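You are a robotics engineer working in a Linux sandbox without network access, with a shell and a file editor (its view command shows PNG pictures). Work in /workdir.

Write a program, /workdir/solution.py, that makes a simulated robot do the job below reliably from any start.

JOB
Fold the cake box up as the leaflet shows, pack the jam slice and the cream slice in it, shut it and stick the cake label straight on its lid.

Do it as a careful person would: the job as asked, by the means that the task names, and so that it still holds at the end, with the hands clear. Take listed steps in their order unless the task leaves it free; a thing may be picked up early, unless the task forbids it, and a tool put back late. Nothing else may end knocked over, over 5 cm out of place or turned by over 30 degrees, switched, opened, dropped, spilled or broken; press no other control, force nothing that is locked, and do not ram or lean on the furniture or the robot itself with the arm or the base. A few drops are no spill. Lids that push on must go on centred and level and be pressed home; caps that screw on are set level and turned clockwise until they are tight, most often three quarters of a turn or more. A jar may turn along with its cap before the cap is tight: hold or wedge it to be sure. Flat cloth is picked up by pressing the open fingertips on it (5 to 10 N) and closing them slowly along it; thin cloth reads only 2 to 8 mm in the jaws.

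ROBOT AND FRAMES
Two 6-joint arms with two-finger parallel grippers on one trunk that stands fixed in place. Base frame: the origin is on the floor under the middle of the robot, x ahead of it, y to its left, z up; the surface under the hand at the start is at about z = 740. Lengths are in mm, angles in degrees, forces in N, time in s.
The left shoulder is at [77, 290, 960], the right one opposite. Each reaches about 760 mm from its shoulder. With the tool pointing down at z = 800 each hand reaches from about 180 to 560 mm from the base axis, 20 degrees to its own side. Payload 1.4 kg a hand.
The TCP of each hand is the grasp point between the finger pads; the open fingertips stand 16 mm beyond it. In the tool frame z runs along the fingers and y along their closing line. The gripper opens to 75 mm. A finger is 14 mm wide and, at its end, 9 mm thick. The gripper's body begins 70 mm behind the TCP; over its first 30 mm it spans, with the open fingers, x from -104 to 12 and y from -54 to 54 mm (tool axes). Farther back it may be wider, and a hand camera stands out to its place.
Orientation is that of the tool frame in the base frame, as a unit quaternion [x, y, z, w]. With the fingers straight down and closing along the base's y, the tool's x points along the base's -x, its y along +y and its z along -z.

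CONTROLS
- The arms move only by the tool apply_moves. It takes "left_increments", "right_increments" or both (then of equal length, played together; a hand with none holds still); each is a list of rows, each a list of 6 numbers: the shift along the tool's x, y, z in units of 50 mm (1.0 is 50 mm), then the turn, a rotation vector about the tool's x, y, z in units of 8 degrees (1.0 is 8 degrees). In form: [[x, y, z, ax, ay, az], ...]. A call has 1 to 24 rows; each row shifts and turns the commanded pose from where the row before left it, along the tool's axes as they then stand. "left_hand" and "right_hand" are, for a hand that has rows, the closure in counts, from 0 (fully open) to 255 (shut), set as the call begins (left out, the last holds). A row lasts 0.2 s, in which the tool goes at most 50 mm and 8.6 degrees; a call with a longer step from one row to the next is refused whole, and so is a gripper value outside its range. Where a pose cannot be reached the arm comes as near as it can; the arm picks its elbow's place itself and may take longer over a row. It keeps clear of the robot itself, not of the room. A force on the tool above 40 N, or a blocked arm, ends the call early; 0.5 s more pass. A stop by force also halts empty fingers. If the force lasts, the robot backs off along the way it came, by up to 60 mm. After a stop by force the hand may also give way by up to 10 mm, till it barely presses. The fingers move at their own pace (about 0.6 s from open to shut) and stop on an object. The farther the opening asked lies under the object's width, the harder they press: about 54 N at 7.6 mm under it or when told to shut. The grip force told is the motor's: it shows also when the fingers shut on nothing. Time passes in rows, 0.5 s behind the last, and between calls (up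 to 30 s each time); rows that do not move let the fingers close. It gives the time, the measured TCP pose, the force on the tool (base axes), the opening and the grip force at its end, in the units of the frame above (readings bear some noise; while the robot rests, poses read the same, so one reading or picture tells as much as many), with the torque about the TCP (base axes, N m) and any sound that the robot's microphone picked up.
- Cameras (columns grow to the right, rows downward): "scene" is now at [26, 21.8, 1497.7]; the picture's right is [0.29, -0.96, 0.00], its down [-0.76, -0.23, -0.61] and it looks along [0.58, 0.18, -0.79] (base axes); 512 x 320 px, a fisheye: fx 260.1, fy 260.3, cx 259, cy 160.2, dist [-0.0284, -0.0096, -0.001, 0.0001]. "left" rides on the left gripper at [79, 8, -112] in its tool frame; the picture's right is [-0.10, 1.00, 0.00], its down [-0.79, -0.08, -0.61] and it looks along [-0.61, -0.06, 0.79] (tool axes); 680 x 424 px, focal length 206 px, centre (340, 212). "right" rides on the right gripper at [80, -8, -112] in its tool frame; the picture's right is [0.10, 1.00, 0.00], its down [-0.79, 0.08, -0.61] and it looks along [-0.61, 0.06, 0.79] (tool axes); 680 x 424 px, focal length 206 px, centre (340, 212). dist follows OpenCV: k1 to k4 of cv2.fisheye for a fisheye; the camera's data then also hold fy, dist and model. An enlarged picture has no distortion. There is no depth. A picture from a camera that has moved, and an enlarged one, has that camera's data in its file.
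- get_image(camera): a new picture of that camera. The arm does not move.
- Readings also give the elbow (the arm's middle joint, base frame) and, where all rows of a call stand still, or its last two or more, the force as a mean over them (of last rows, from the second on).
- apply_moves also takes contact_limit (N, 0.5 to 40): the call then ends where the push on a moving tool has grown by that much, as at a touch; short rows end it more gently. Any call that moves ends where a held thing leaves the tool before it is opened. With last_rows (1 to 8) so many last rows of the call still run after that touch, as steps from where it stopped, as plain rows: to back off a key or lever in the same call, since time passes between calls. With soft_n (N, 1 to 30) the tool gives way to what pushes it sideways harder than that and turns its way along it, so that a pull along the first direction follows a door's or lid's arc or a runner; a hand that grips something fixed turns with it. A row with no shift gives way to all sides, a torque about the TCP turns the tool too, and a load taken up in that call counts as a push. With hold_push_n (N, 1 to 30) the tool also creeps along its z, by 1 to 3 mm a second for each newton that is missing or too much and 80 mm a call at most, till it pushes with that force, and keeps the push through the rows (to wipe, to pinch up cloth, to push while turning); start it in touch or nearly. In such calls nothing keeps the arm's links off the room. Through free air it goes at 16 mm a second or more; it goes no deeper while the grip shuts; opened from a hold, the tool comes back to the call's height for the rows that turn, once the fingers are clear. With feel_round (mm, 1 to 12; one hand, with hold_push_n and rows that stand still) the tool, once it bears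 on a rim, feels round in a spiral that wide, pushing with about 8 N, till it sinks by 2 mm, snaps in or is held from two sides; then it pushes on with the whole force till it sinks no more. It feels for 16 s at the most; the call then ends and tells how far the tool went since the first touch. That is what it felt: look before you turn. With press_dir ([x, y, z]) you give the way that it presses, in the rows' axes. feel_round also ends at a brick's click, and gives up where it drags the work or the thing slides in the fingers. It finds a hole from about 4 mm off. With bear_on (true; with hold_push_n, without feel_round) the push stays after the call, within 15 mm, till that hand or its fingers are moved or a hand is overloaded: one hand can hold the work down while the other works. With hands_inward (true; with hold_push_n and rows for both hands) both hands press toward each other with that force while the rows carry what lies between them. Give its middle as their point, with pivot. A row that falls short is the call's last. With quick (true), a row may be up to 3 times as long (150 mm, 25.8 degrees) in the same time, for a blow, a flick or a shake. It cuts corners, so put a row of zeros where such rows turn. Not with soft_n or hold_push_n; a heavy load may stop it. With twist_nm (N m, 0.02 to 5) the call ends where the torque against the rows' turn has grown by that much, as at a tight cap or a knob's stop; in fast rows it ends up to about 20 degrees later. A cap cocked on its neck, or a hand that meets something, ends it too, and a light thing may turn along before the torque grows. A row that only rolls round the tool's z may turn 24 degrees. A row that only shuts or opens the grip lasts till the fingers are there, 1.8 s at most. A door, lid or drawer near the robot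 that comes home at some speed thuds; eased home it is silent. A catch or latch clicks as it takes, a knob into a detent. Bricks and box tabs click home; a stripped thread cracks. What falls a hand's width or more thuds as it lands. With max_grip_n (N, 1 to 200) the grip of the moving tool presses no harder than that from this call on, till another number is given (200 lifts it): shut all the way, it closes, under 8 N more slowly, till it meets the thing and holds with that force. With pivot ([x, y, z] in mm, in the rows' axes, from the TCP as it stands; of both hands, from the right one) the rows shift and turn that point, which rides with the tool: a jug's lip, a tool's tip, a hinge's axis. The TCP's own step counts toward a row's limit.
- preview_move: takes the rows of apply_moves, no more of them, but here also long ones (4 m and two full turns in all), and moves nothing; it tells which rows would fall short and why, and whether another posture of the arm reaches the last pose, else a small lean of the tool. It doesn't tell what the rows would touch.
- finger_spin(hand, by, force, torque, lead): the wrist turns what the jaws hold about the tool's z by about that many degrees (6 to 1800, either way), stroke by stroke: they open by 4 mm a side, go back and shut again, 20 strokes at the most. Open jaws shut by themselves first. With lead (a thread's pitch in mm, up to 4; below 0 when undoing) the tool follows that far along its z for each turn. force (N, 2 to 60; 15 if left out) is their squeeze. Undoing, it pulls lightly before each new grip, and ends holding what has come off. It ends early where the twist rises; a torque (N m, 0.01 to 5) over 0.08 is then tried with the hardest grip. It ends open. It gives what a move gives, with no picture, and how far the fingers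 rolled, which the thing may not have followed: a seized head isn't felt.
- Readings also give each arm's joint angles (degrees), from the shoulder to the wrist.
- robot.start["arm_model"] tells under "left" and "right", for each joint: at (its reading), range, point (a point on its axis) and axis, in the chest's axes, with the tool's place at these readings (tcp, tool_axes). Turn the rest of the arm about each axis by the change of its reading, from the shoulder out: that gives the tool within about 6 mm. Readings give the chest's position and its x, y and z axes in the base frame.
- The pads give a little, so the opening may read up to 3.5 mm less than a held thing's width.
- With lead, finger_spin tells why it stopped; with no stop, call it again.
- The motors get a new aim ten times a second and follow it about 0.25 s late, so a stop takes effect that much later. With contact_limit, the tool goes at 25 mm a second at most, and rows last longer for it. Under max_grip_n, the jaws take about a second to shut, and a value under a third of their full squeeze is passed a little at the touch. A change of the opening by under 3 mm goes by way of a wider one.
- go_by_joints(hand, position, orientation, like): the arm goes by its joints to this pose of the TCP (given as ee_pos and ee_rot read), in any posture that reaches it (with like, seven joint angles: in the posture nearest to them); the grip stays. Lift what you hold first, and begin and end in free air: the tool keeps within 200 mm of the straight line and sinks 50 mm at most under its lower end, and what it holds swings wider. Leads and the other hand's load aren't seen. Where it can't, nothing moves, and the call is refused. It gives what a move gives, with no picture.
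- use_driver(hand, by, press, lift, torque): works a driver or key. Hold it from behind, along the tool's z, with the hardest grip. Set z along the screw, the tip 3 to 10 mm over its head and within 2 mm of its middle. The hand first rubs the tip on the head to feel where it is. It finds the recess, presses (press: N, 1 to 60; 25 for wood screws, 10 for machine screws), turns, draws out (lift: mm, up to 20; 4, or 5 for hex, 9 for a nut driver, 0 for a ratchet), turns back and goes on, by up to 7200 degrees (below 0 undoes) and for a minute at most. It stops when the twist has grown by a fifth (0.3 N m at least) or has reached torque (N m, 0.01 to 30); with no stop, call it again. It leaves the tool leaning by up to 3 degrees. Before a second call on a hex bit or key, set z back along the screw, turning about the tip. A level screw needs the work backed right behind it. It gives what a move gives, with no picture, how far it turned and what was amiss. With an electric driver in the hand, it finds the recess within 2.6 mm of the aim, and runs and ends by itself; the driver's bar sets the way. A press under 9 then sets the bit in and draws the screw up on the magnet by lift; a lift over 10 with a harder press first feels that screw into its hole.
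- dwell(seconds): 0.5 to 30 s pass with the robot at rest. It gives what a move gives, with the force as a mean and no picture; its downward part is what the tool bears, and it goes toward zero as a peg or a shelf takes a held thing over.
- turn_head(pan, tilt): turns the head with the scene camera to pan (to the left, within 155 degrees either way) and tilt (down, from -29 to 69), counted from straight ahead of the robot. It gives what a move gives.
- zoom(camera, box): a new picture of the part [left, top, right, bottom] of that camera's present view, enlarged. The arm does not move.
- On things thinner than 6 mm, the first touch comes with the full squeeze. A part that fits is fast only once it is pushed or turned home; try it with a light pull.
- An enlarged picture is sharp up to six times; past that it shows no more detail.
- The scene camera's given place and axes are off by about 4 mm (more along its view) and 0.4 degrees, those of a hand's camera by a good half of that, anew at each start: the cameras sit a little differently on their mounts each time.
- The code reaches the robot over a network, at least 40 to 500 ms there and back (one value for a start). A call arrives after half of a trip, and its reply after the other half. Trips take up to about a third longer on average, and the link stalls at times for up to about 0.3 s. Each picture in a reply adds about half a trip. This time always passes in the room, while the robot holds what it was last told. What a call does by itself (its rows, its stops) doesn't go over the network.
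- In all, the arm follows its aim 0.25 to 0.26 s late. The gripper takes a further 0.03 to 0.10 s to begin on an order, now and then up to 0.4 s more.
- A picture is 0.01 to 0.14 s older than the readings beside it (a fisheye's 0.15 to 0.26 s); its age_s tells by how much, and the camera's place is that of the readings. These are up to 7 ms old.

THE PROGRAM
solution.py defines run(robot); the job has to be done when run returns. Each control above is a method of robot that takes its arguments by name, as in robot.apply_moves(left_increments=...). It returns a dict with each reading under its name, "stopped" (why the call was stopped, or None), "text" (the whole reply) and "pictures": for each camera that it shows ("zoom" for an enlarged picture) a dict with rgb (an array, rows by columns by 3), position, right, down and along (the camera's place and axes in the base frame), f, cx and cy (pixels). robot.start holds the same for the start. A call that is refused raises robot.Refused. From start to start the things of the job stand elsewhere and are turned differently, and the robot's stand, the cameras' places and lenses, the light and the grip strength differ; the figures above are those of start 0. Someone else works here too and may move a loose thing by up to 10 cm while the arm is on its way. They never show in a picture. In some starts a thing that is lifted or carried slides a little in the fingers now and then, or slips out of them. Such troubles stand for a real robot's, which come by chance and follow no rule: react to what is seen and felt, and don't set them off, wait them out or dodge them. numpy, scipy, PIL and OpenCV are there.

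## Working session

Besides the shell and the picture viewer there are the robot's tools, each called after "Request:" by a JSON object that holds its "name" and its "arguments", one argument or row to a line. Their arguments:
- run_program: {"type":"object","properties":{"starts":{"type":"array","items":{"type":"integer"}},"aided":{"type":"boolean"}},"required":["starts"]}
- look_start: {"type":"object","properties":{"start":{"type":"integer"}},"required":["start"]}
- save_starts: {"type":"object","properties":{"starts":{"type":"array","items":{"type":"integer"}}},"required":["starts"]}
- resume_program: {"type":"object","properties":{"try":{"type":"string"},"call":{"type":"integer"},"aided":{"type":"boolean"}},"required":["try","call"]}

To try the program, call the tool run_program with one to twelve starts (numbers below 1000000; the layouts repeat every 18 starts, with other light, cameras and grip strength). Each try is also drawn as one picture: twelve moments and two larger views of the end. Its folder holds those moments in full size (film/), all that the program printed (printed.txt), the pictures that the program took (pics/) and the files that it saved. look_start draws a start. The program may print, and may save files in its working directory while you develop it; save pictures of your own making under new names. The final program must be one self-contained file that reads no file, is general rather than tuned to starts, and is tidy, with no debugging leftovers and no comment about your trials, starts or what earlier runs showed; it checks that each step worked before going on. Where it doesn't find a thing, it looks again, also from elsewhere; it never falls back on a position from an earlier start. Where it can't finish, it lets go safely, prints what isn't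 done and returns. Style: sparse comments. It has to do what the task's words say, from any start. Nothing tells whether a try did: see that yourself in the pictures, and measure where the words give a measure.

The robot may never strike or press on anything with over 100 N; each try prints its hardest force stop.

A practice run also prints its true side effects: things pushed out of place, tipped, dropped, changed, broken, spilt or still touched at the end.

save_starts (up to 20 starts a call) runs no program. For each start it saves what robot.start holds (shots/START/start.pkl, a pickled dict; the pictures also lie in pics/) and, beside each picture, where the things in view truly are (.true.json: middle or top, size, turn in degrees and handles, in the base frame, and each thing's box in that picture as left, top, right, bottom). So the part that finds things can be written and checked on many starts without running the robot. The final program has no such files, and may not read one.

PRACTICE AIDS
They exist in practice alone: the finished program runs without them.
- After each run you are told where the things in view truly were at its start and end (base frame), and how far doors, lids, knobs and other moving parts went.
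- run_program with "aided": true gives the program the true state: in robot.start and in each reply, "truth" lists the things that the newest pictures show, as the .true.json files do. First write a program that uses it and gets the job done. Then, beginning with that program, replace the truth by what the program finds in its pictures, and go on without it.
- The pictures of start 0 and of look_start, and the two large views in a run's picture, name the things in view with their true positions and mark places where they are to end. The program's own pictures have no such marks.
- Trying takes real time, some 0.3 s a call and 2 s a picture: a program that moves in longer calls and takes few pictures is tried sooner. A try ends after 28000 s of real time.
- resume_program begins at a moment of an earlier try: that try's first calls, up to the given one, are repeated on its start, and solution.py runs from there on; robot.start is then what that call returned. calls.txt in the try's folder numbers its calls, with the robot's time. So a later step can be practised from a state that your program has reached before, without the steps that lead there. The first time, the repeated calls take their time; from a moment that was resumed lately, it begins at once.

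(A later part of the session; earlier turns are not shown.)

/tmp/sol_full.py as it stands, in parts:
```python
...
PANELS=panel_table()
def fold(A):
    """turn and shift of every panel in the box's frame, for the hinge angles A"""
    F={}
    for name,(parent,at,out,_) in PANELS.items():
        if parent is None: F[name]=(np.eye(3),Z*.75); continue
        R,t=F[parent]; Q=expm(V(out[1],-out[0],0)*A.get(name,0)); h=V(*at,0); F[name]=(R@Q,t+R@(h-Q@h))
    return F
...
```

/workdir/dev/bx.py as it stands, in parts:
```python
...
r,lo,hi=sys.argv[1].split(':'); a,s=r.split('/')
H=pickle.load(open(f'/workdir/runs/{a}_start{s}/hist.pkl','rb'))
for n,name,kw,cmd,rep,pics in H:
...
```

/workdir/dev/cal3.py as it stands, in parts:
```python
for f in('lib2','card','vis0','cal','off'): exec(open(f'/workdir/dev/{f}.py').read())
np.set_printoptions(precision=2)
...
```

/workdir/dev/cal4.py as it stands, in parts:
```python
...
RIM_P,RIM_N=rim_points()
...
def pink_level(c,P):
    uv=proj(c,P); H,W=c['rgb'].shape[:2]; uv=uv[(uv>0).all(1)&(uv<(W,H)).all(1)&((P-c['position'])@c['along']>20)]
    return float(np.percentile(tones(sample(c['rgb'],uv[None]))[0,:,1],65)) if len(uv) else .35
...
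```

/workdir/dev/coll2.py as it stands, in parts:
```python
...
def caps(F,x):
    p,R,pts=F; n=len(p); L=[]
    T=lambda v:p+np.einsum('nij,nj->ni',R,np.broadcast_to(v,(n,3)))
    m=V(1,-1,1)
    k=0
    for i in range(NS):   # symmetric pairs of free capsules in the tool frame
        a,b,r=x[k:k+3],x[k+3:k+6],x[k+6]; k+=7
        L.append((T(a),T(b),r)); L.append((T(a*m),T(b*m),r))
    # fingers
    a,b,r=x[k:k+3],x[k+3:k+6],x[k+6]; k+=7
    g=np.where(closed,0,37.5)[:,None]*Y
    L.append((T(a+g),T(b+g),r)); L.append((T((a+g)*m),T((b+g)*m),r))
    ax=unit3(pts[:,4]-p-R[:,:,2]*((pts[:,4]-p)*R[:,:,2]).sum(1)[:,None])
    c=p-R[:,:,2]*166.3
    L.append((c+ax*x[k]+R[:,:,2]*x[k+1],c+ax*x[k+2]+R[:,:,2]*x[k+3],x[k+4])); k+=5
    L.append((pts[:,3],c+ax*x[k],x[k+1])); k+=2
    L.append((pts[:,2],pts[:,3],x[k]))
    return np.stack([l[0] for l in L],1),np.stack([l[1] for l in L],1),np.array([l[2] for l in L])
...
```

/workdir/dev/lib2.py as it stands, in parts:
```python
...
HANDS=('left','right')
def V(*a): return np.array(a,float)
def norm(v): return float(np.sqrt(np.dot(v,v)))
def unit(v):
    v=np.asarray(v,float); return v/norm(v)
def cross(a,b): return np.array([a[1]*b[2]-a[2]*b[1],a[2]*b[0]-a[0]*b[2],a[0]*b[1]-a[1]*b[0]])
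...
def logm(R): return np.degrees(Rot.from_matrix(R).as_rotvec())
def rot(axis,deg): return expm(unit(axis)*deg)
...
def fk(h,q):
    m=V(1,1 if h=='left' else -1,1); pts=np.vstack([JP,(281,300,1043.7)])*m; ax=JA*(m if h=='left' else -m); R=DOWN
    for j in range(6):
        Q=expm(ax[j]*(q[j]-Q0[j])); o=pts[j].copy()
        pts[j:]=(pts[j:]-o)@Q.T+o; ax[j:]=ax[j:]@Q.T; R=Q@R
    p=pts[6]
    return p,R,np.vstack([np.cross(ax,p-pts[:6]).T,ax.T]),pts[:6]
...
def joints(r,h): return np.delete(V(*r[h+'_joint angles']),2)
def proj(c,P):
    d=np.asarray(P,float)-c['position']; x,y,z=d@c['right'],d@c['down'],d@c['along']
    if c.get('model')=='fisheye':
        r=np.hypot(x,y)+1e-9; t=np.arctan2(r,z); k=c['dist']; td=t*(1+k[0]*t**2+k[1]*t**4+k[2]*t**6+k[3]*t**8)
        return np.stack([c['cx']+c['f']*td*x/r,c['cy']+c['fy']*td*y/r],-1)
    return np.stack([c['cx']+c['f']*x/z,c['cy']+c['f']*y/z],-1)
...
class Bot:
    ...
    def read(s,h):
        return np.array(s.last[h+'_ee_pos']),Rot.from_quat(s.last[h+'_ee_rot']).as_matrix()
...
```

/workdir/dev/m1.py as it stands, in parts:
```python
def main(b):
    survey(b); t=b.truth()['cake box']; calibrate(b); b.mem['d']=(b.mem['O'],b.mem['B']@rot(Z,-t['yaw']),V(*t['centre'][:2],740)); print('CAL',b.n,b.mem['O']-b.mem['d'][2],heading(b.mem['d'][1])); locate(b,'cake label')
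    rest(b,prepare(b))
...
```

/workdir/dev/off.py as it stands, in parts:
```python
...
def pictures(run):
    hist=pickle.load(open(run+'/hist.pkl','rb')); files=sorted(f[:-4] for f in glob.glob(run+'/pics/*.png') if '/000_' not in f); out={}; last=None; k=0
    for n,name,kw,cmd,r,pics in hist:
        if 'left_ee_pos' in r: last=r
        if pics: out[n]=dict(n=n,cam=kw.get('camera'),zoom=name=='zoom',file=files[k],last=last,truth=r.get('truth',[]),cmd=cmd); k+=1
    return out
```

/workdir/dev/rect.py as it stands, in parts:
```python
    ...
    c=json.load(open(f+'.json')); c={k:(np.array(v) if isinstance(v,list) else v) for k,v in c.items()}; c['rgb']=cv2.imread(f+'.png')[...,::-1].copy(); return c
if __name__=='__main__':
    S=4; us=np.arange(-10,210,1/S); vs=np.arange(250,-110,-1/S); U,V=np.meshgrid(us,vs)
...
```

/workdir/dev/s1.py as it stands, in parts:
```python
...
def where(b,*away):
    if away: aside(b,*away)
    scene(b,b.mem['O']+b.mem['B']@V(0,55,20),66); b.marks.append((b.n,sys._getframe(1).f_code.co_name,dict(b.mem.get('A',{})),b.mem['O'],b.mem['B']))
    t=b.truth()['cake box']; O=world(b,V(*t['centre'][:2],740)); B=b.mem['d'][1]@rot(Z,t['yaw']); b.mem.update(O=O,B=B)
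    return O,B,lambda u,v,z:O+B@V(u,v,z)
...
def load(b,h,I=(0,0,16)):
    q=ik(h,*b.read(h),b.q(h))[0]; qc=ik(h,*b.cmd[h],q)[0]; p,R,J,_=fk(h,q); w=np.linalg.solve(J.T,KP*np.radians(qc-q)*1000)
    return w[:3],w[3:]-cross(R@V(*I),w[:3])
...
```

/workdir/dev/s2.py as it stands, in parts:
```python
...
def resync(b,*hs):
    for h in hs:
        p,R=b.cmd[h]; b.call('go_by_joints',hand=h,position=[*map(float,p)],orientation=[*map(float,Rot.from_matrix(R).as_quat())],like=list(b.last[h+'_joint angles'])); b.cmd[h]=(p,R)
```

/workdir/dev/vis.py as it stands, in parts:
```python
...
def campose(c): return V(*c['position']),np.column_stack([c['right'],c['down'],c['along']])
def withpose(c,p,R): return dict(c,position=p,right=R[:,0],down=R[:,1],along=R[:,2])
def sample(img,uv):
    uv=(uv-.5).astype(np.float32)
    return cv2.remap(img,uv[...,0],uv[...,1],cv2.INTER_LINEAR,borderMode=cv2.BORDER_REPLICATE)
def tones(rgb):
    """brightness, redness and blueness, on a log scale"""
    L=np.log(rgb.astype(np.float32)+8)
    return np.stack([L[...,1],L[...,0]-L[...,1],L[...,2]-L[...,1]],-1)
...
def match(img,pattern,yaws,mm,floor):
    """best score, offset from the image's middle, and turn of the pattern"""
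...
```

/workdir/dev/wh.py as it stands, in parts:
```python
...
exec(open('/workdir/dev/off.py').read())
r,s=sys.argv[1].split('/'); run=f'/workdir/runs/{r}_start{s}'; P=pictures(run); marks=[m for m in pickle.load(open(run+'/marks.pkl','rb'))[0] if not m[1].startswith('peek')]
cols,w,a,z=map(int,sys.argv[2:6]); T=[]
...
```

View /workdir/pics/m.png

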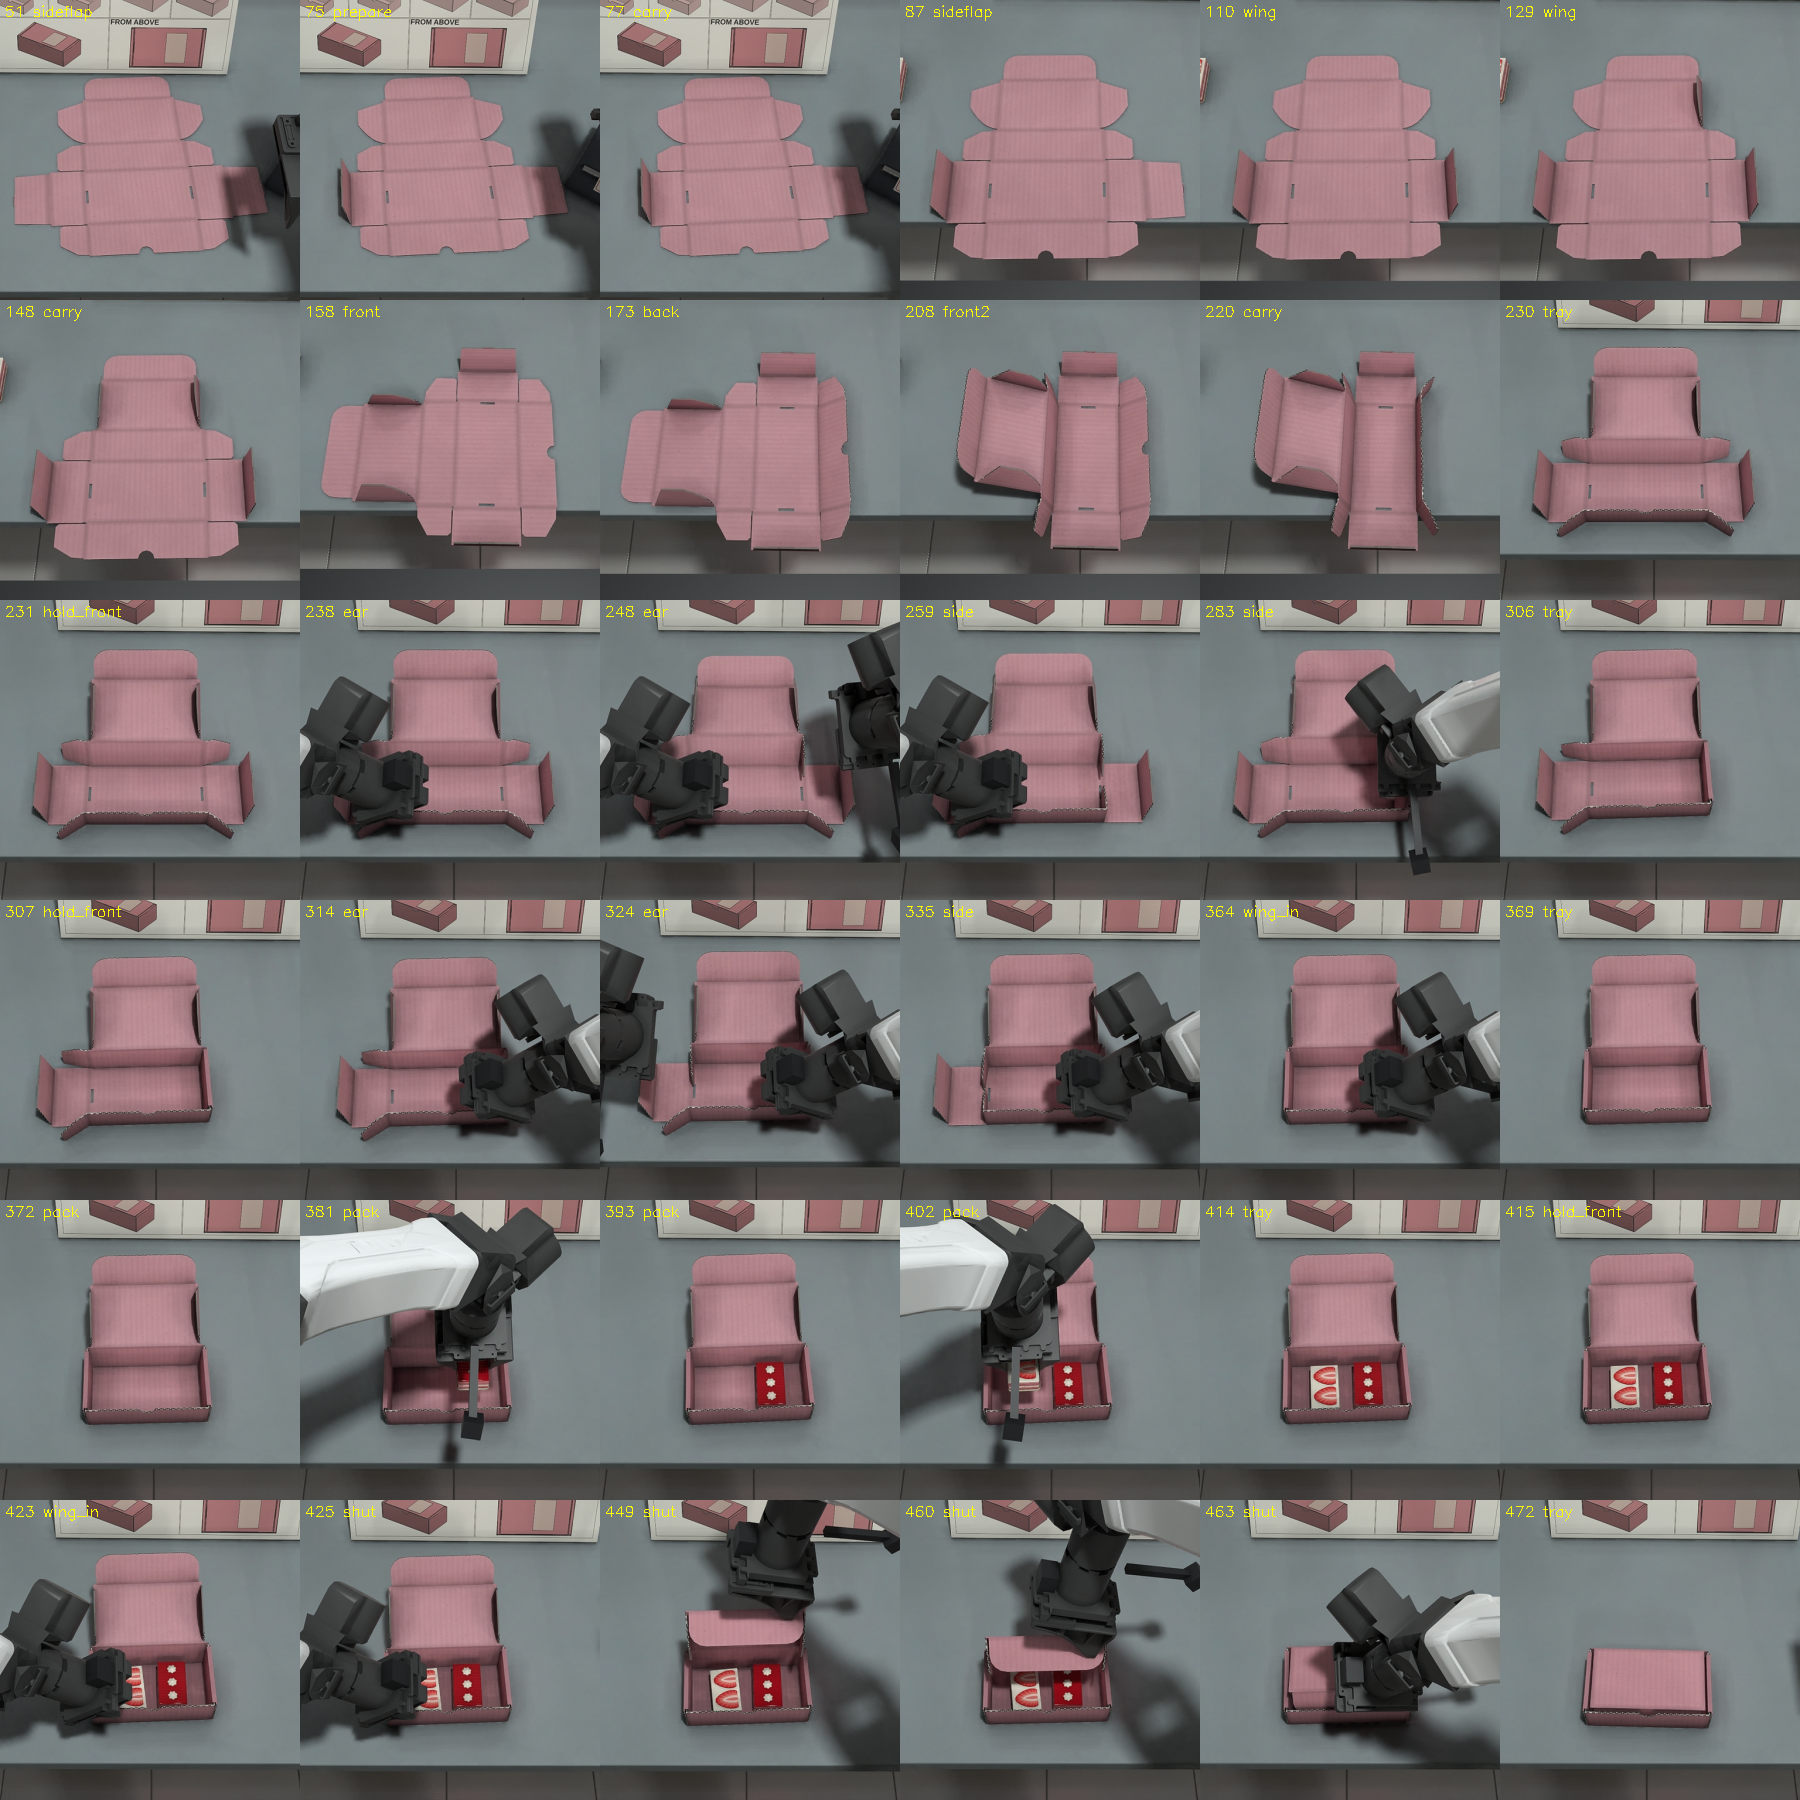

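```bash
cd /workdir; cat > dev/trk.py <<'EOF'
NAMES=list(PANELS); HINGES=NAMES[1:]
def panel_map():
    img=np.full((700,820),-1,np.int16)
    for k,p in enumerate(PANELS.values()): cv2.fillPoly(img,[np.round((V(*p[3])*2+(409.5,209.5))*16).astype(np.int32)],k,cv2.LINE_8,4)
    return img
PANEL_MAP=panel_map()
def panel_at(P): return PANEL_MAP[np.clip(P[...,1]*2+210,0,699).astype(int),np.clip(P[...,0]*2+410,0,819).astype(int)]
def edge_points(step=4):
    """points on the panels' edges in the flat blank, the edges' directions, and their panels"""
    rows=[]
    for k,p in enumerate(PANELS.values()):
        poly=V(*p[3]); after=np.roll(poly,-1,0); turn=np.sign((poly[:,0]*after[:,1]-poly[:,1]*after[:,0]).sum())
        for a,d in zip(poly,after-poly):
            n=int(norm(d)/step)
            for t in(np.arange(n)+.5)/max(n,1):
                beyond=panel_at(a+d*t+V(d[1],-d[0])*turn/norm(d))
                if beyond<0 or PANELS[NAMES[beyond]][0]!=NAMES[k]: rows.append((*(a+d*t),0,*unit(d),0,k))
    rows=V(*rows)
    return rows[:,:3],rows[:,3:6],rows[:,6].astype(int)
EDGE_P,EDGE_T,EDGE_PANEL=edge_points()
def hangs_on(name,hinge): return name is not None and(name==hinge or hangs_on(PANELS[name][0],hinge))
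RIDES={h:V(*[hangs_on(n,h) for n in NAMES])[EDGE_PANEL]>0 for h in HINGES}
def depths(R,t,eye,rays):
    """where each ray from eye meets each panel, in lengths of that ray"""
    e=np.einsum('ki,kij->kj',eye-t,R)[:,None]; d=rays@R; at=-e[...,2]/(d[...,2]+1e-12)
    return np.where(panel_at(e+d*at[...,None])==np.arange(len(R))[:,None],at,np.inf)
class Sight:
    """a picture prepared for laying the box's edges on it"""
    def __init__(s,c,pink,hidden=None):
        s.c=c; T=tones(cv2.GaussianBlur(c['rgb'],(0,0),.8)); red=T[...,1]-pink
        s.pink=np.clip((red+.27)/.18,0,1); s.hidden=np.zeros_like(red) if hidden is None else cv2.dilate((hidden&(s.pink<.5)).astype(np.float32),np.ones((5,5)))
        slope=lambda I:np.stack([cv2.Sobel(I,-1,1,0),cv2.Sobel(I,-1,0,1)],-1)/8
        s.rim=slope(cv2.GaussianBlur(s.pink,(0,0),1))/.3; g=np.stack([slope(T[...,0]),slope(T[...,1])*1.5])
        s.lines=cv2.GaussianBlur(np.stack([g[...,0]**2,2*g[...,0]*g[...,1],g[...,1]**2],-1).sum(0),(0,0),1.2); s.near=cv2.dilate(s.pink,np.ones((3,3)))
    def edges(s,O,B,A,which=slice(None)):
        """the box's edge points that can be seen: their numbers, places, pixels, normals, and on which side the card ends"""
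        R,t=(V(*x) for x in zip(*fold(A).values())); eye=(s.c['position']-O)@B; i=np.arange(len(EDGE_P))[which]; k=EDGE_PANEL[i]
        face=R[:,:,2]*np.sign(((eye-t)*R[:,:,2]).sum(1))[:,None]*.75; P=np.einsum('nij,nj->ni',R[k],EDGE_P[i])+(t+face)[k]; T=np.einsum('nij,nj->ni',R[k],EDGE_T[i])
        uv=proj(s.c,O+P@B.T); d=proj(s.c,O+(P+T)@B.T)-uv; size=np.hypot(*d.T); n=np.c_[d[:,1],-d[:,0]]/size[:,None]
        aside=(n@V(s.c['right'],s.c['down'])@B)*1.6*norm(eye)/s.c['f']; D=depths(R,t+face,eye,np.vstack([P-eye,P-eye-aside,P-eye+aside])).min(0).reshape(3,-1)
        ok=(D[0]>.997)&(size>.4*np.median(size))&(uv>3).all(1)&(uv<V(*s.pink.shape[::-1])-3).all(1); ok&=sample(s.hidden,uv[None])[0]<.5
        return i[ok],P[ok],uv[ok],n[ok],(np.isfinite(D[2])*1.-np.isfinite(D[1]))[ok]
    def strength(s,uv,n,side,offsets):
        """how much of an edge there is at these offsets along the normals"""
        if not len(uv): return np.zeros((0,len(offsets)))
        at=uv[:,None]+n[:,None]*offsets[:,None]; rim=(sample(s.rim,at)*n[:,None]).sum(-1)*side[:,None]
        line=np.sqrt(np.maximum((sample(s.lines,at)*np.c_[n[:,0]**2,n[:,0]*n[:,1],n[:,1]**2][:,None]).sum(-1),0))
        return np.where(side[:,None]!=0,np.clip(rim,0,1.2),.8*line/(line+.025)*sample(s.near,at))*(1-sample(s.hidden,at))
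    def support(s,O,B,A,which=slice(None),reach=2):
        i,P,uv,n,side=s.edges(O,B,A,which); offsets=np.arange(-reach,reach+.1)
        return (s.strength(uv,n,side,offsets)*np.exp(-.5*(offsets/reach)**2)).max(1,initial=0)-.3,side
    def scan(s,O,B,A,prior,hinge):
        mean,spread=prior[hinge]; tried=np.clip(mean+np.arange(-2.5*spread,2.5*spread+1,3),-120,172)
        return max(tried,key=lambda a:s.support(O,B,{**A,hinge:a},RIDES[hinge],3)[0].sum()-.7*((a-mean)/spread)**2)
    def refine(s,O,B,A,prior,reaches):
        A=dict(A); spread=V(*[prior[h][1] for h in HINGES]); stiff=np.r_[.01,.01,.01,2/spread**2]
        for reach in reaches:
            i,P,uv,n,side=s.edges(O,B,A); offsets=np.arange(-reach-1,reach+1.1,.5); E=s.strength(uv,n,side,offsets)
            crest=np.pad((E[:,1:-1]>=E[:,2:])&(E[:,1:-1]>E[:,:-2]),((0,0),(1,1))); E*=crest*np.exp(-.5*(offsets/reach)**2)
            r=offsets[E.argmax(1)]; weight=np.maximum(E.max(1,initial=0)-.15,0)*np.where(side!=0,1,.6); F=fold(A); moves=[X+0*P,Y+0*P,np.cross(Z,P)*np.radians(1)]
            for h in HINGES:
                parent,at,out,_=PANELS[h]; R,t=F[parent]; moves.append(np.cross(R@V(out[1],-out[0],0),P-R@V(*at,0)-t)*np.radians(1)*RIDES[h][i,None])
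            J=((proj(s.c,O+(P+V(*moves))@B.T)-uv)*n).sum(-1).T; off=np.r_[0,0,0,[A[h]-prior[h][0] for h in HINGES]]; x=np.zeros(len(off))
            for scale in(1,.5,.3,.3):
                w=weight/(1+((r-J@x)/(reach*scale))**2); x=np.linalg.solve(J.T@(J*w[:,None])+np.diag(stiff),J.T@(w*r)-stiff*off)
            O=O+B@V(*x[:2],0); B=B@rot(Z,x[2]); A.update({h:A[h]+d for h,d in zip(HINGES,x[3:])})
        return O,B,A
    def fit(s,O,B,prior,reaches=(12,8,5)):
        """the box's place, axes and hinge angles, and the share of its outline that is where they put it"""
        O,B,A=s.refine(O,B,{h:prior[h][0] for h in HINGES},prior,reaches)
        for _ in range(2):
            for h in HINGES:
                if prior[h][1]>=6: A[h]=s.scan(O,B,A,prior,h)
            O,B,A=s.refine(O,B,A,prior,(4,3,2))
        good,side=s.support(O,B,A)
        return O,B,A,float((good[side!=0]>0).sum()/((side!=0).sum()+5))
ARM_BALLS=V((0,0,0,22),(0,0,-30,45),(0,0,-70,62),(-50,0,-100,68),(0,0,-120,70),(70,0,-112,42),(-44,0,-166,72),(-100,0,-166,55))
def arm_shadow(c,arms):
    """where the arms, at these joint angles, may hide things in the picture"""
    img=np.zeros(c['rgb'].shape[:2],np.uint8)
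    for h,q in arms.items():
        p,R,_,pts=fk(h,q); balls=[(p+R@a[:3],a[3]) for a in ARM_BALLS]+[(pts[j]+(pts[j+1]-pts[j])*t,70) for j in(2,3,4) for t in np.linspace(0,1,8)]
        for P,r in balls: cv2.circle(img,np.clip(proj(c,P),-9e3,9e3).astype(int).tolist(),int(r*c['f']/max((P-c['position'])@c['along'],50)),1,-1)
    return img>0
EOF
cat > dev/tev.py <<'EOF'
# offline tracker test: python3 dev/tev.py RUN/START[:lo:hi] [draw]
import sys,os,time
for f in('lib2','card','vis','cal4','trk','off'): exec(open(f'/workdir/dev/{f}.py').read())
def cases(r,s):
    run=f'/workdir/runs/{r}_start{s}'; P=pictures(run); marks,off,mem=pickle.load(open(run+'/marks.pkl','rb')); hist=pickle.load(open(run+'/hist.pkl','rb')); K={}; known={}
    for e in hist:
        K.update({''.join(w[0] for w in t['name'].replace('cake box ','').split()):t['now'] for t in e[4].get('truth',[]) if 'now' in t}); known[e[0]]=dict(K)
    pink=None
    for n,tag,A,O,B in marks:
        if tag.startswith('peek'): continue
        c=load(P[n]['file']); d,Q=mem['eye']; p,R=campose(c); c=withpose(c,p+d,Q@R); t=[t for t in P[n]['truth'] if t['name']=='cake box']
        if not t: continue
        t=t[0]; O0,D,Ot=mem['d']; Ot=O0+D@(V(*t['centre'][:2],740)-Ot); Bt=D@rot(Z,t['yaw'])
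        if pink is None: pink=pink_level(c,Ot+(RIM_P*.7)@Bt.T)
        yield n,tag,c,pink,{h:joints(P[n]['last'],h) for h in HANDS},Ot,Bt,known[n],t.get('tilt',0),O,B
def draw(S,O,B,A,text):
    im=cv2.resize(S.c['rgb'][...,::-1],None,fx=1.5,fy=1.5).copy(); i,P,uv,n,side=S.edges(O,B,A)
    for p,sd in zip(uv,side): cv2.circle(im,(int(p[0]*1.5),int(p[1]*1.5)),1,(0,255,0) if sd else(255,255,0),-1)
    cv2.putText(im,text,(4,20),0,.7,(0,255,255),2); return im
if __name__=='__main__':
    rng=np.random.default_rng(0); T=[]
    for a in [a for a in sys.argv[1:] if '/' in a]:
        a=a.split(':'); lo,hi=map(int,a[1:]) if a[1:] else(0,9999)
        for n,tag,c,pink,arms,Ot,Bt,At,tilt,O0,B0 in cases(*a[0].split('/')):
            if not lo<=n<=hi: continue
            prior={}
            for h in HINGES:
                v=At.get(h,0); sg=1.5 if abs(v)<2.5 else 3 if h[1:] in('iw','ow') or(h[1:] in('wt','fe','be') and At.get(h[0]+'ow',0)>80) else 10; prior[h]=(0 if sg<2 else v+rng.normal()*sg*.6,sg)
            t0=time.time(); S=Sight(c,pink,arm_shadow(c,arms)); O,B,A,q=S.fit(Ot+V(*rng.normal(size=2)*3,0),Bt@rot(Z,rng.normal()*2),prior)
            print(a[0],n,tag,f'q{q:.2f}',(Bt.T@(O-Ot))[:2],round(logm(Bt.T@B)[2],1),f'tilt{tilt}' if tilt else '',*[f'{h}{At.get(h,0):.0f}{A[h]-At.get(h,0):+.0f}' for h in HINGES if abs(A[h]-At.get(h,0))>3.5],f'{time.time()-t0:.1f}s'*(n==lo))
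            T.append(draw(S,O,B,A,f'{n} {tag}'))
    if 'draw' in sys.argv:
        T=[cv2.resize(t[60:710,60:710],(600,600),interpolation=cv2.INTER_AREA) for t in T[:9]]; T+=[T[0]*0]*(-len(T)%3); cv2.imwrite('/workdir/pics/m.png',np.vstack([np.hstack(T[i:i+3]) for i in range(0,len(T),3)]))
EOF
export OMP_NUM_THREADS=1; time python3 dev/tev.py 083/9
```

```text
083/9 51 sideflap q0.93 [-0.4 -0.5] 0.0  
083/9 75 prepare q0.93 [-0.3 -0.4] 0.0  
083/9 77 carry q0.92 [-0.3 -0.4] 0.0  
083/9 87 sideflap q0.86 [0.1 0. ] -0.4  
083/9 110 wing q0.85 [ 0.3 -0.3] -0.3  
083/9 129 wing q0.86 [-0.2 -0.2] -0.2  rlw100-10 
083/9 148 carry q0.86 [-0.2  0.2] -0.3  rlw100-10 
083/9 158 front q0.81 [-0.6 -0.5] 0.3  lwt74-7 
083/9 173 back q0.89 [0.7 0.4] 0.1  lwt74-6 
083/9 208 front2 q0.92 [0.5 0.5] -0.5  rbe-36+18 lwt74-6 
083/9 220 carry q0.93 [0.2 0.6] -0.5  lwt74-8 
083/9 230 tray q0.97 [-0.3  0.2] 0.2  rlw100-7 llw100-6 
083/9 231 hold_front q0.98 [-0.4  0.2] 0.2  rlw100-7 llw100-7 
083/9 238 ear q0.87 [-0.2  0.2] 0.3  lfe-33+8 lbe-18+7 llw100+4 lwt74+9 
083/9 248 ear q0.86 [0.6 0.2] 0.3  bw52+11 l-61-5 rlw99+4 
083/9 259 side q0.90 [-0.1  0.2] -0.3  l-61+5 tf45+12 lfe-33+6 llw100+4 lwt74+5 
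083/9 283 side q0.94 [-0.9  0.4] -0.1  tf45-6 llw100-5 
083/9 306 tray q0.96 [-0.5 -0.2] -0.2  bw68+21 llw100-7 
083/9 307 hold_front q0.96 [-0.7  0.1] -0.1  bw68+21 rbe89+5 llw100-7 
083/9 314 ear q0.87 [-0.7  0.6] -0.3  tf45-4 rlw99-19 llw100-7 
083/9 324 ear q0.84 [-0.8  0.1] -0.2  tf45-4 rlw99+10 riw84+4 llw100-6 
083/9 335 side q0.89 [0.  0.4] -0.5  fw88-20 rlw99+10 
083/9 364 wing_in q0.68 [-0.6 -1.2] -0.6  fw88-20 l-63+4 tf45-4 rlw99+10 llw100-5 low90+6 
083/9 369 tray q0.97 [-0.6  0.4] -0.4  tf45-4 
083/9 372 pack q0.97 [-0.2  0.4] -0.4  
083/9 381 pack q0.59 [ 0.3 -0.1] -1.2  l-62-8 rlw99+4 row90-4 rwt96+4 lbe89+4 
083/9 393 pack q0.97 [-0.1  1. ] -0.1  tf45-4 
083/9 402 pack q0.87 [0.2 0.5] -0.1  tf45-5 
083/9 414 tray q0.97 [-1.2  0.3] 0.5  tf45-4 
083/9 415 hold_front q0.95 [-0.6  0.3] 0.5  tf45-4 rbe89+4 lbe89+5 
083/9 423 wing_in q0.96 [-0.5 -0. ] 0.4  tf45-4 rbe89+4 llw94+5 
083/9 425 shut q0.95 [0.2 0.2] 0.5  tf45-4 llw94+4 low90-4 
083/9 449 shut q0.92 [-0.5  0.9] 0.2  bw85+9 l3-15 tf109+14 
083/9 460 shut q0.96 [-0.4  0.1] -0.3  tf117-11 rlw96-4 llw94-4 
083/9 463 shut q0.86 [ 0.  -1.1] -0.1  fw87-19 llw94-8 
083/9 472 tray q0.96 [-0.1  0.9] -0.5  tf82-5 rlw96-10 llw94-8 
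083/9 475 label q0.97 [-0.2  0.7] -0.5  fw87+8 tf82-5 rlw96+6 llw94-11 
083/9 510 label q0.97 [0.7 0.6] -0.5  tf82-5 rlw96-15 
real	0m41.042s
user	0m39.465s
sys	0m0.597s
```

```bash
cd /workdir; export OMP_NUM_THREADS=1; python3 dev/tev.py 083/9:148:148 083/9:208:208 083/9:230:230 083/9:248:259 083/9:335:335 083/9:369:369 083/9:449:449 083/9:472:472 draw
```

```text
083/9 148 carry q0.86 [-0.2  0.2] -0.3  rlw100-10 0.7s
083/9 208 front2 q0.92 [0.3 0.5] -0.5  rbe-36+18 lwt74-4 1.4s
083/9 230 tray q0.97 [-0.3  0.2] 0.2  rlw100-7 llw100-7 1.6s
083/9 248 ear q0.88 [0.8 0.2] 0.3  l-61+4 tf45+13 lbe-7-7 lwt74+6 1.7s
083/9 259 side q0.90 [-0.1  0.2] -0.3  l-61+4 tf45+9 rfe91+5 lfe-33+8 lbe-9+4 
083/9 335 side q0.87 [-0.5  0.2] -0.6  tf45-4 rfe89+4 rlw99+5 llw100-4 1.2s
083/9 369 tray q0.97 [-0.6  0.4] -0.4  tf45-4 0.9s
083/9 449 shut q0.94 [0.1 0.9] 0.3  bw85-4 l3+5 tf109+5 1.0s
083/9 472 tray q0.96 [0.  0.9] -0.5  tf82-5 rlw96+7 0.9s
```

View /workdir/pics/m.png

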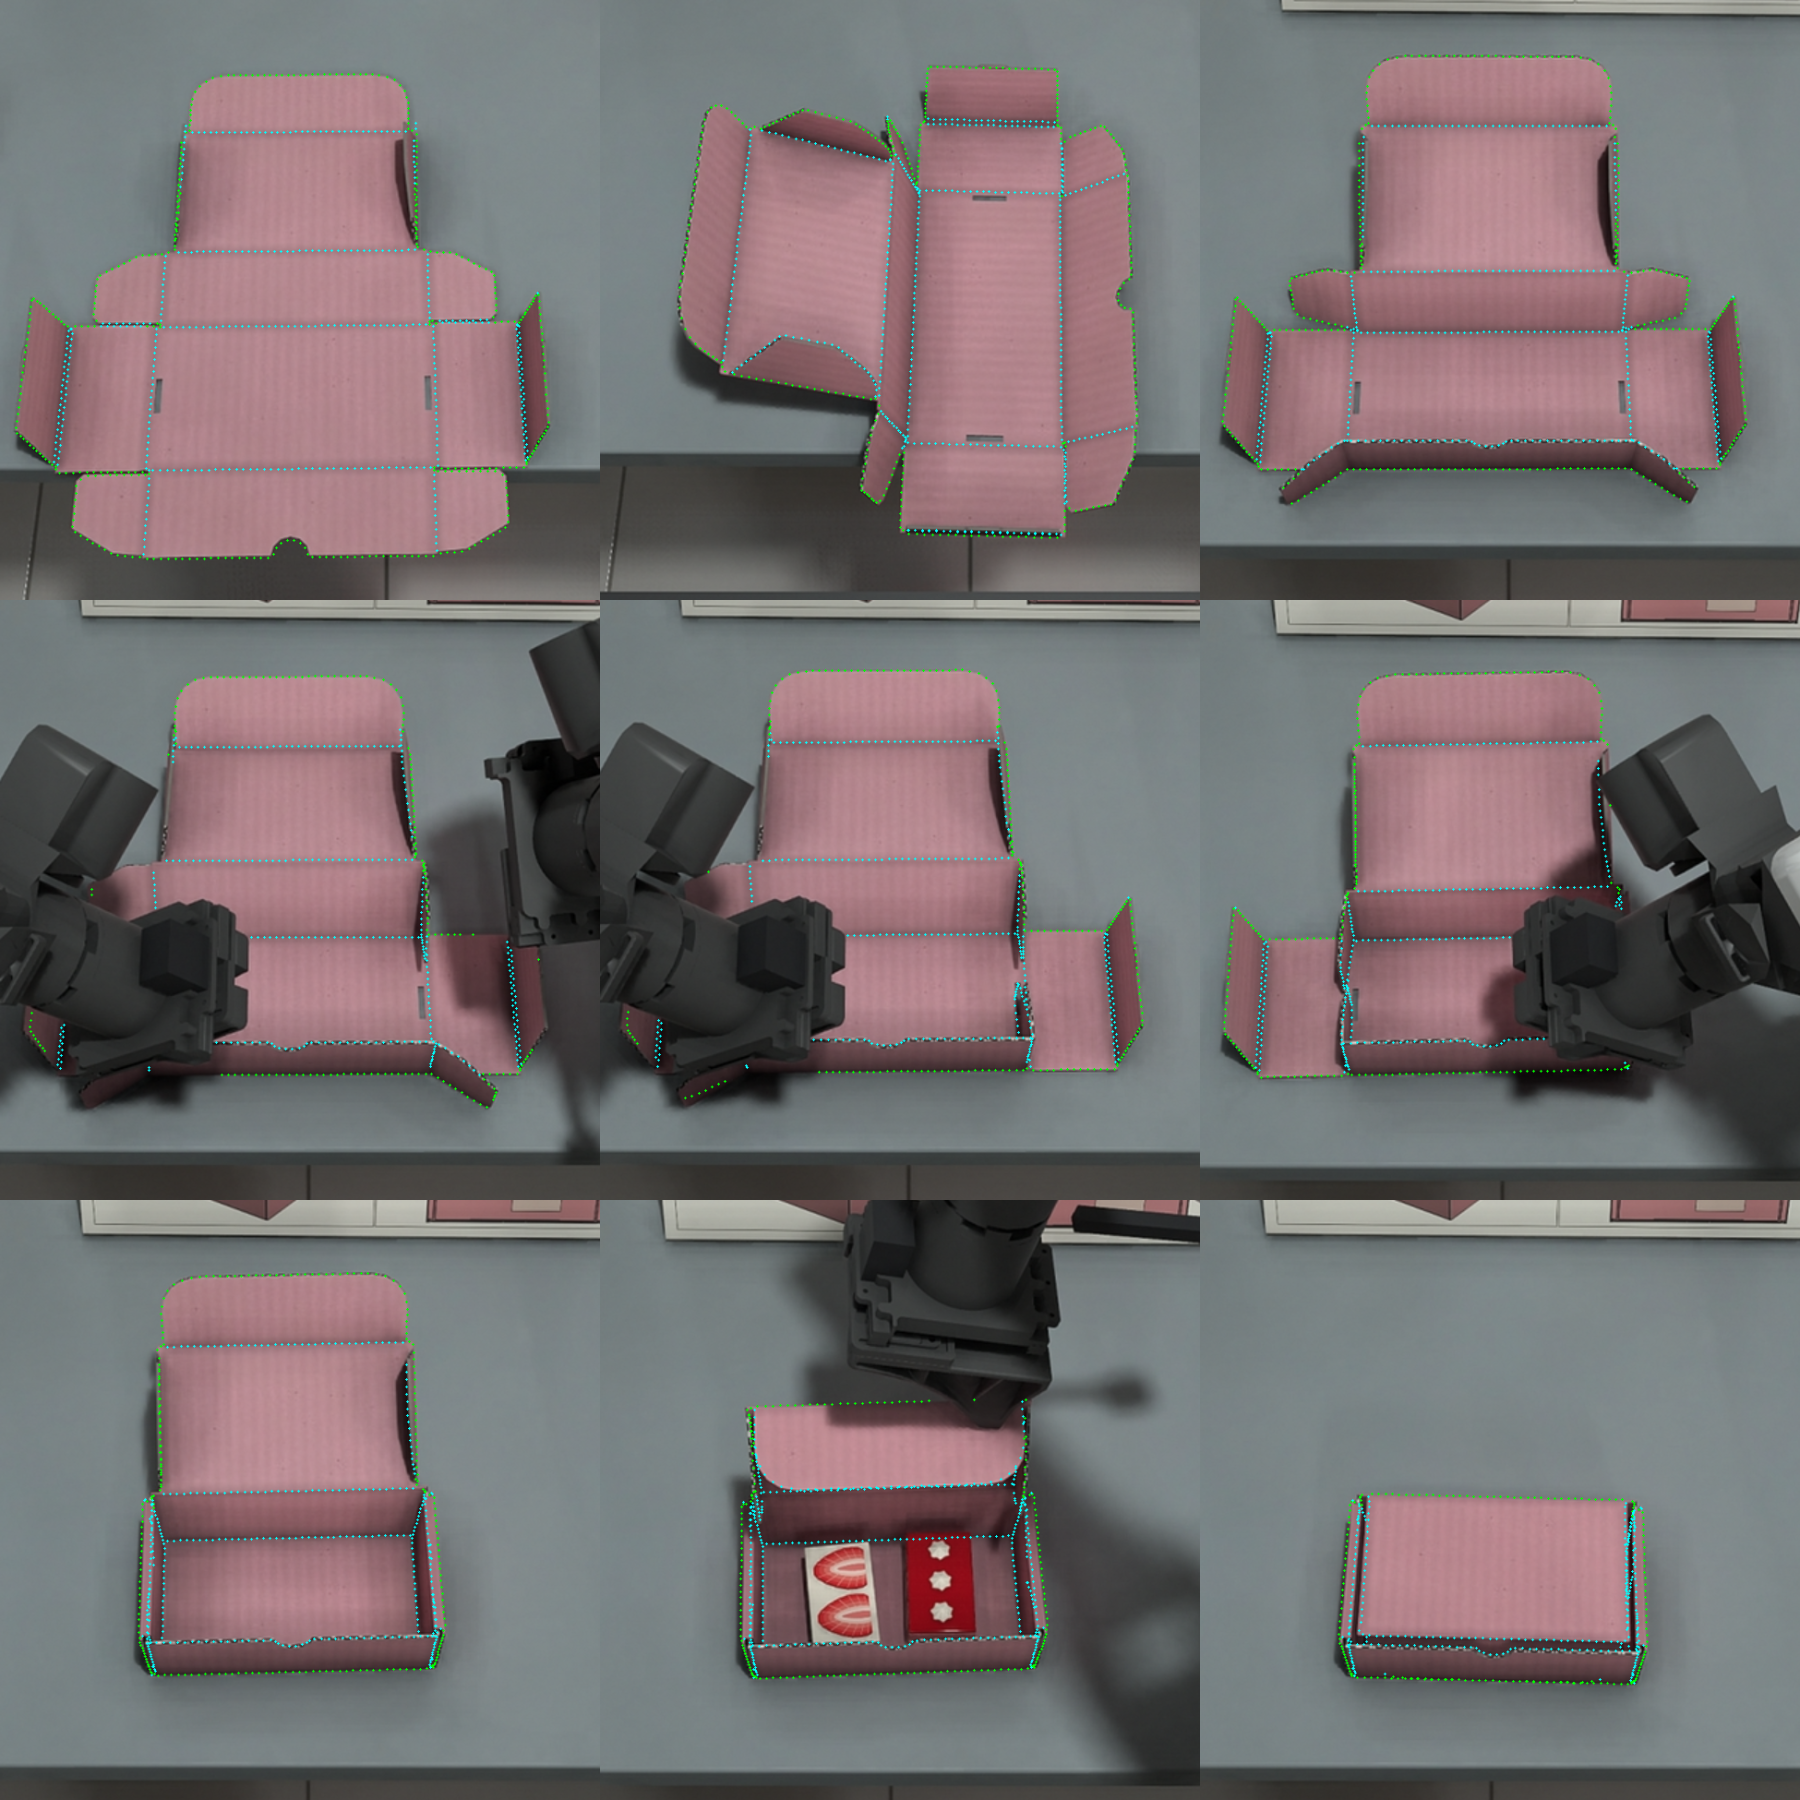

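```bash
cd /workdir; export OMP_NUM_THREADS=1; (python3 dev/tev.py 083/0 083/4 083/16 > /tmp/a.txt &  python3 dev/tev.py 083/2 083/14 > /tmp/b.txt; wait); cat /tmp/a.txt /tmp/b.txt | python3 -c "
import sys,re,collections,numpy as np
E=collections.defaultdict(list); Q=[]
for l in sys.stdin:
    m=re.match(r'(\S+) (\d+) (\w+) q(\S+) \[\s*(\S+)\s+(\S+)\s*\] (\S+)',l); q,x,y,w=map(float,m.groups()[3:]); Q.append((q,x,y,w))
    if q<.75 or np.hypot(x,y)>2.2 or abs(w)>1.2: print(l[:150].rstrip())
Q=np.array(Q); print(len(Q),Q.mean(0).round(2),np.median(abs(Q),0))
"; grep -h '^  \(jam\|cream\|cake\|close\)\|MOVED' runs/07[3-9]_*/log.txt runs/08*/log.txt | python3 -c "
import sys,re,collections,numpy as np
D=collections.defaultdict(list)
for l in sys.stdin:
    m=re.match(r'\s*([a-z ]+?) (-?[\d.]+) \[\s*(\S+)\s+(\S+)\s+\S+\s*\] (\S+)',l)
    if m: D[m[1]].append([float(x) for x in m.groups()[1:]])
for k,v in D.items():
    v=np.array(v); print(k,len(v),'score',np.percentile(v[:,0],[0,5,25,50,100]).round(2),'err',np.percentile(np.hypot(v[:,1],v[:,2]),[50,90,97,100]).round(1),'yaw',np.percentile(abs(v[:,3]),[50,90,100]).round(1))
"; grep -h -B2 MOVED runs/0[78]*/log.txt
```

```text
083/0 360 wing_in q0.63 [-0.6 -0.6] -0.0  fw87-20 tf45-4 rlw100+6 llw98-8 low90+6
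083/0 377 pack q0.71 [0.5 0.6] -0.5  l-64-9 rlw100+4 row89-4 rwt89+4 lbe89+4
083/0 455 shut q0.72 [0.1 0.4] -0.1  bw84+14 l44+12 rlw100-5 llw98-13
083/0 458 shut q0.56 [-0.9 -0.7] -1.1  l78+4 tf66+11 lfe89+4 llw98-11
083/4 441 shut q0.91 [0.2 2.2] 0.2 tilt4 fw86+6 l18-5 tf82+4 llw99-7
083/4 455 shut q0.15 [0.2 2.4] 1.8  fw86-4 bw86-17 row89+5 llw99-16 liw85-6
083/16 357 tray q0.97 [-0.5 -2.5] -0.5  fw87-22 rlw101-7
083/2 235 ear q0.74 [-0.  -0.8] 0.1  rlw100+4 lfe-34+8 lbe-19+7 llw100-14 lwt75+9
083/2 319 ear q0.69 [-1.  -0.8] 0.1  tf45-5 rlw98+12 riw84+4
083/2 360 wing_in q0.70 [-1.5 -1.1] -0.1  tf45-4 rlw98+12 llw98-7
083/2 377 pack q0.55 [ 0.1 -0.2] 0.3  l-65-8 rlw98+4 lbe89+4
083/2 399 pack q0.73 [ 0.2 -0.7] 0.1  tf45-5
083/2 459 shut q0.73 [-0.8  3.8] -0.2 tilt2 bw86+8 l21-11 tf140-8 rfe89+4 llw95+4
083/14 464 shut q0.37 [-1.3  1.4] 1.0  fw86-7 bw86+6 l83-6 lbe89-4 llw95+5 lwt96-4
180 [ 0.88 -0.25 -0.25 -0.04] [0.9 0.4 0.5 0.3]
cake label 55 score [0.76 0.79 0.82 0.83 0.85] err [1.4 3.5 3.7 3.8] yaw [0.3 0.6 0.9]
jam slice 62 score [0.59 0.78 0.81 0.82 0.84] err [2.2 2.8 3.5 3.8] yaw [0.2 0.6 1.8]
close jam slice 60 score [0.39 0.46 0.61 0.73 0.81] err [ 2.   4.6  5.4 50.3] yaw [0.5 1.6 2.2]
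cream slice 62 score [0.75 0.78 0.8  0.81 0.84] err [2.  3.1 3.4 3.7] yaw [0.5 0.8 1.3]
close cream slice 49 score [0.44 0.61 0.67 0.73 0.81] err [ 2.1  2.9  3.5 57.9] yaw [0.5 1.  2.5]
close cake label 1 score [0.76 0.76 0.76 0.76 0.76] err [1. 1. 1. 1.] yaw [0.6 0.6 0.6]
  cream slice 0.84 [ 2.3 -1.1  0. ] 0.2
  close cream slice 0.44 [-20.3 -54.2   0. ] 2.5
MOVED
--
  jam slice 0.82 [-1.  -0.8  0. ] 0.4
  close jam slice 0.53 [49.3  9.8  0. ] -1.9
MOVED
```

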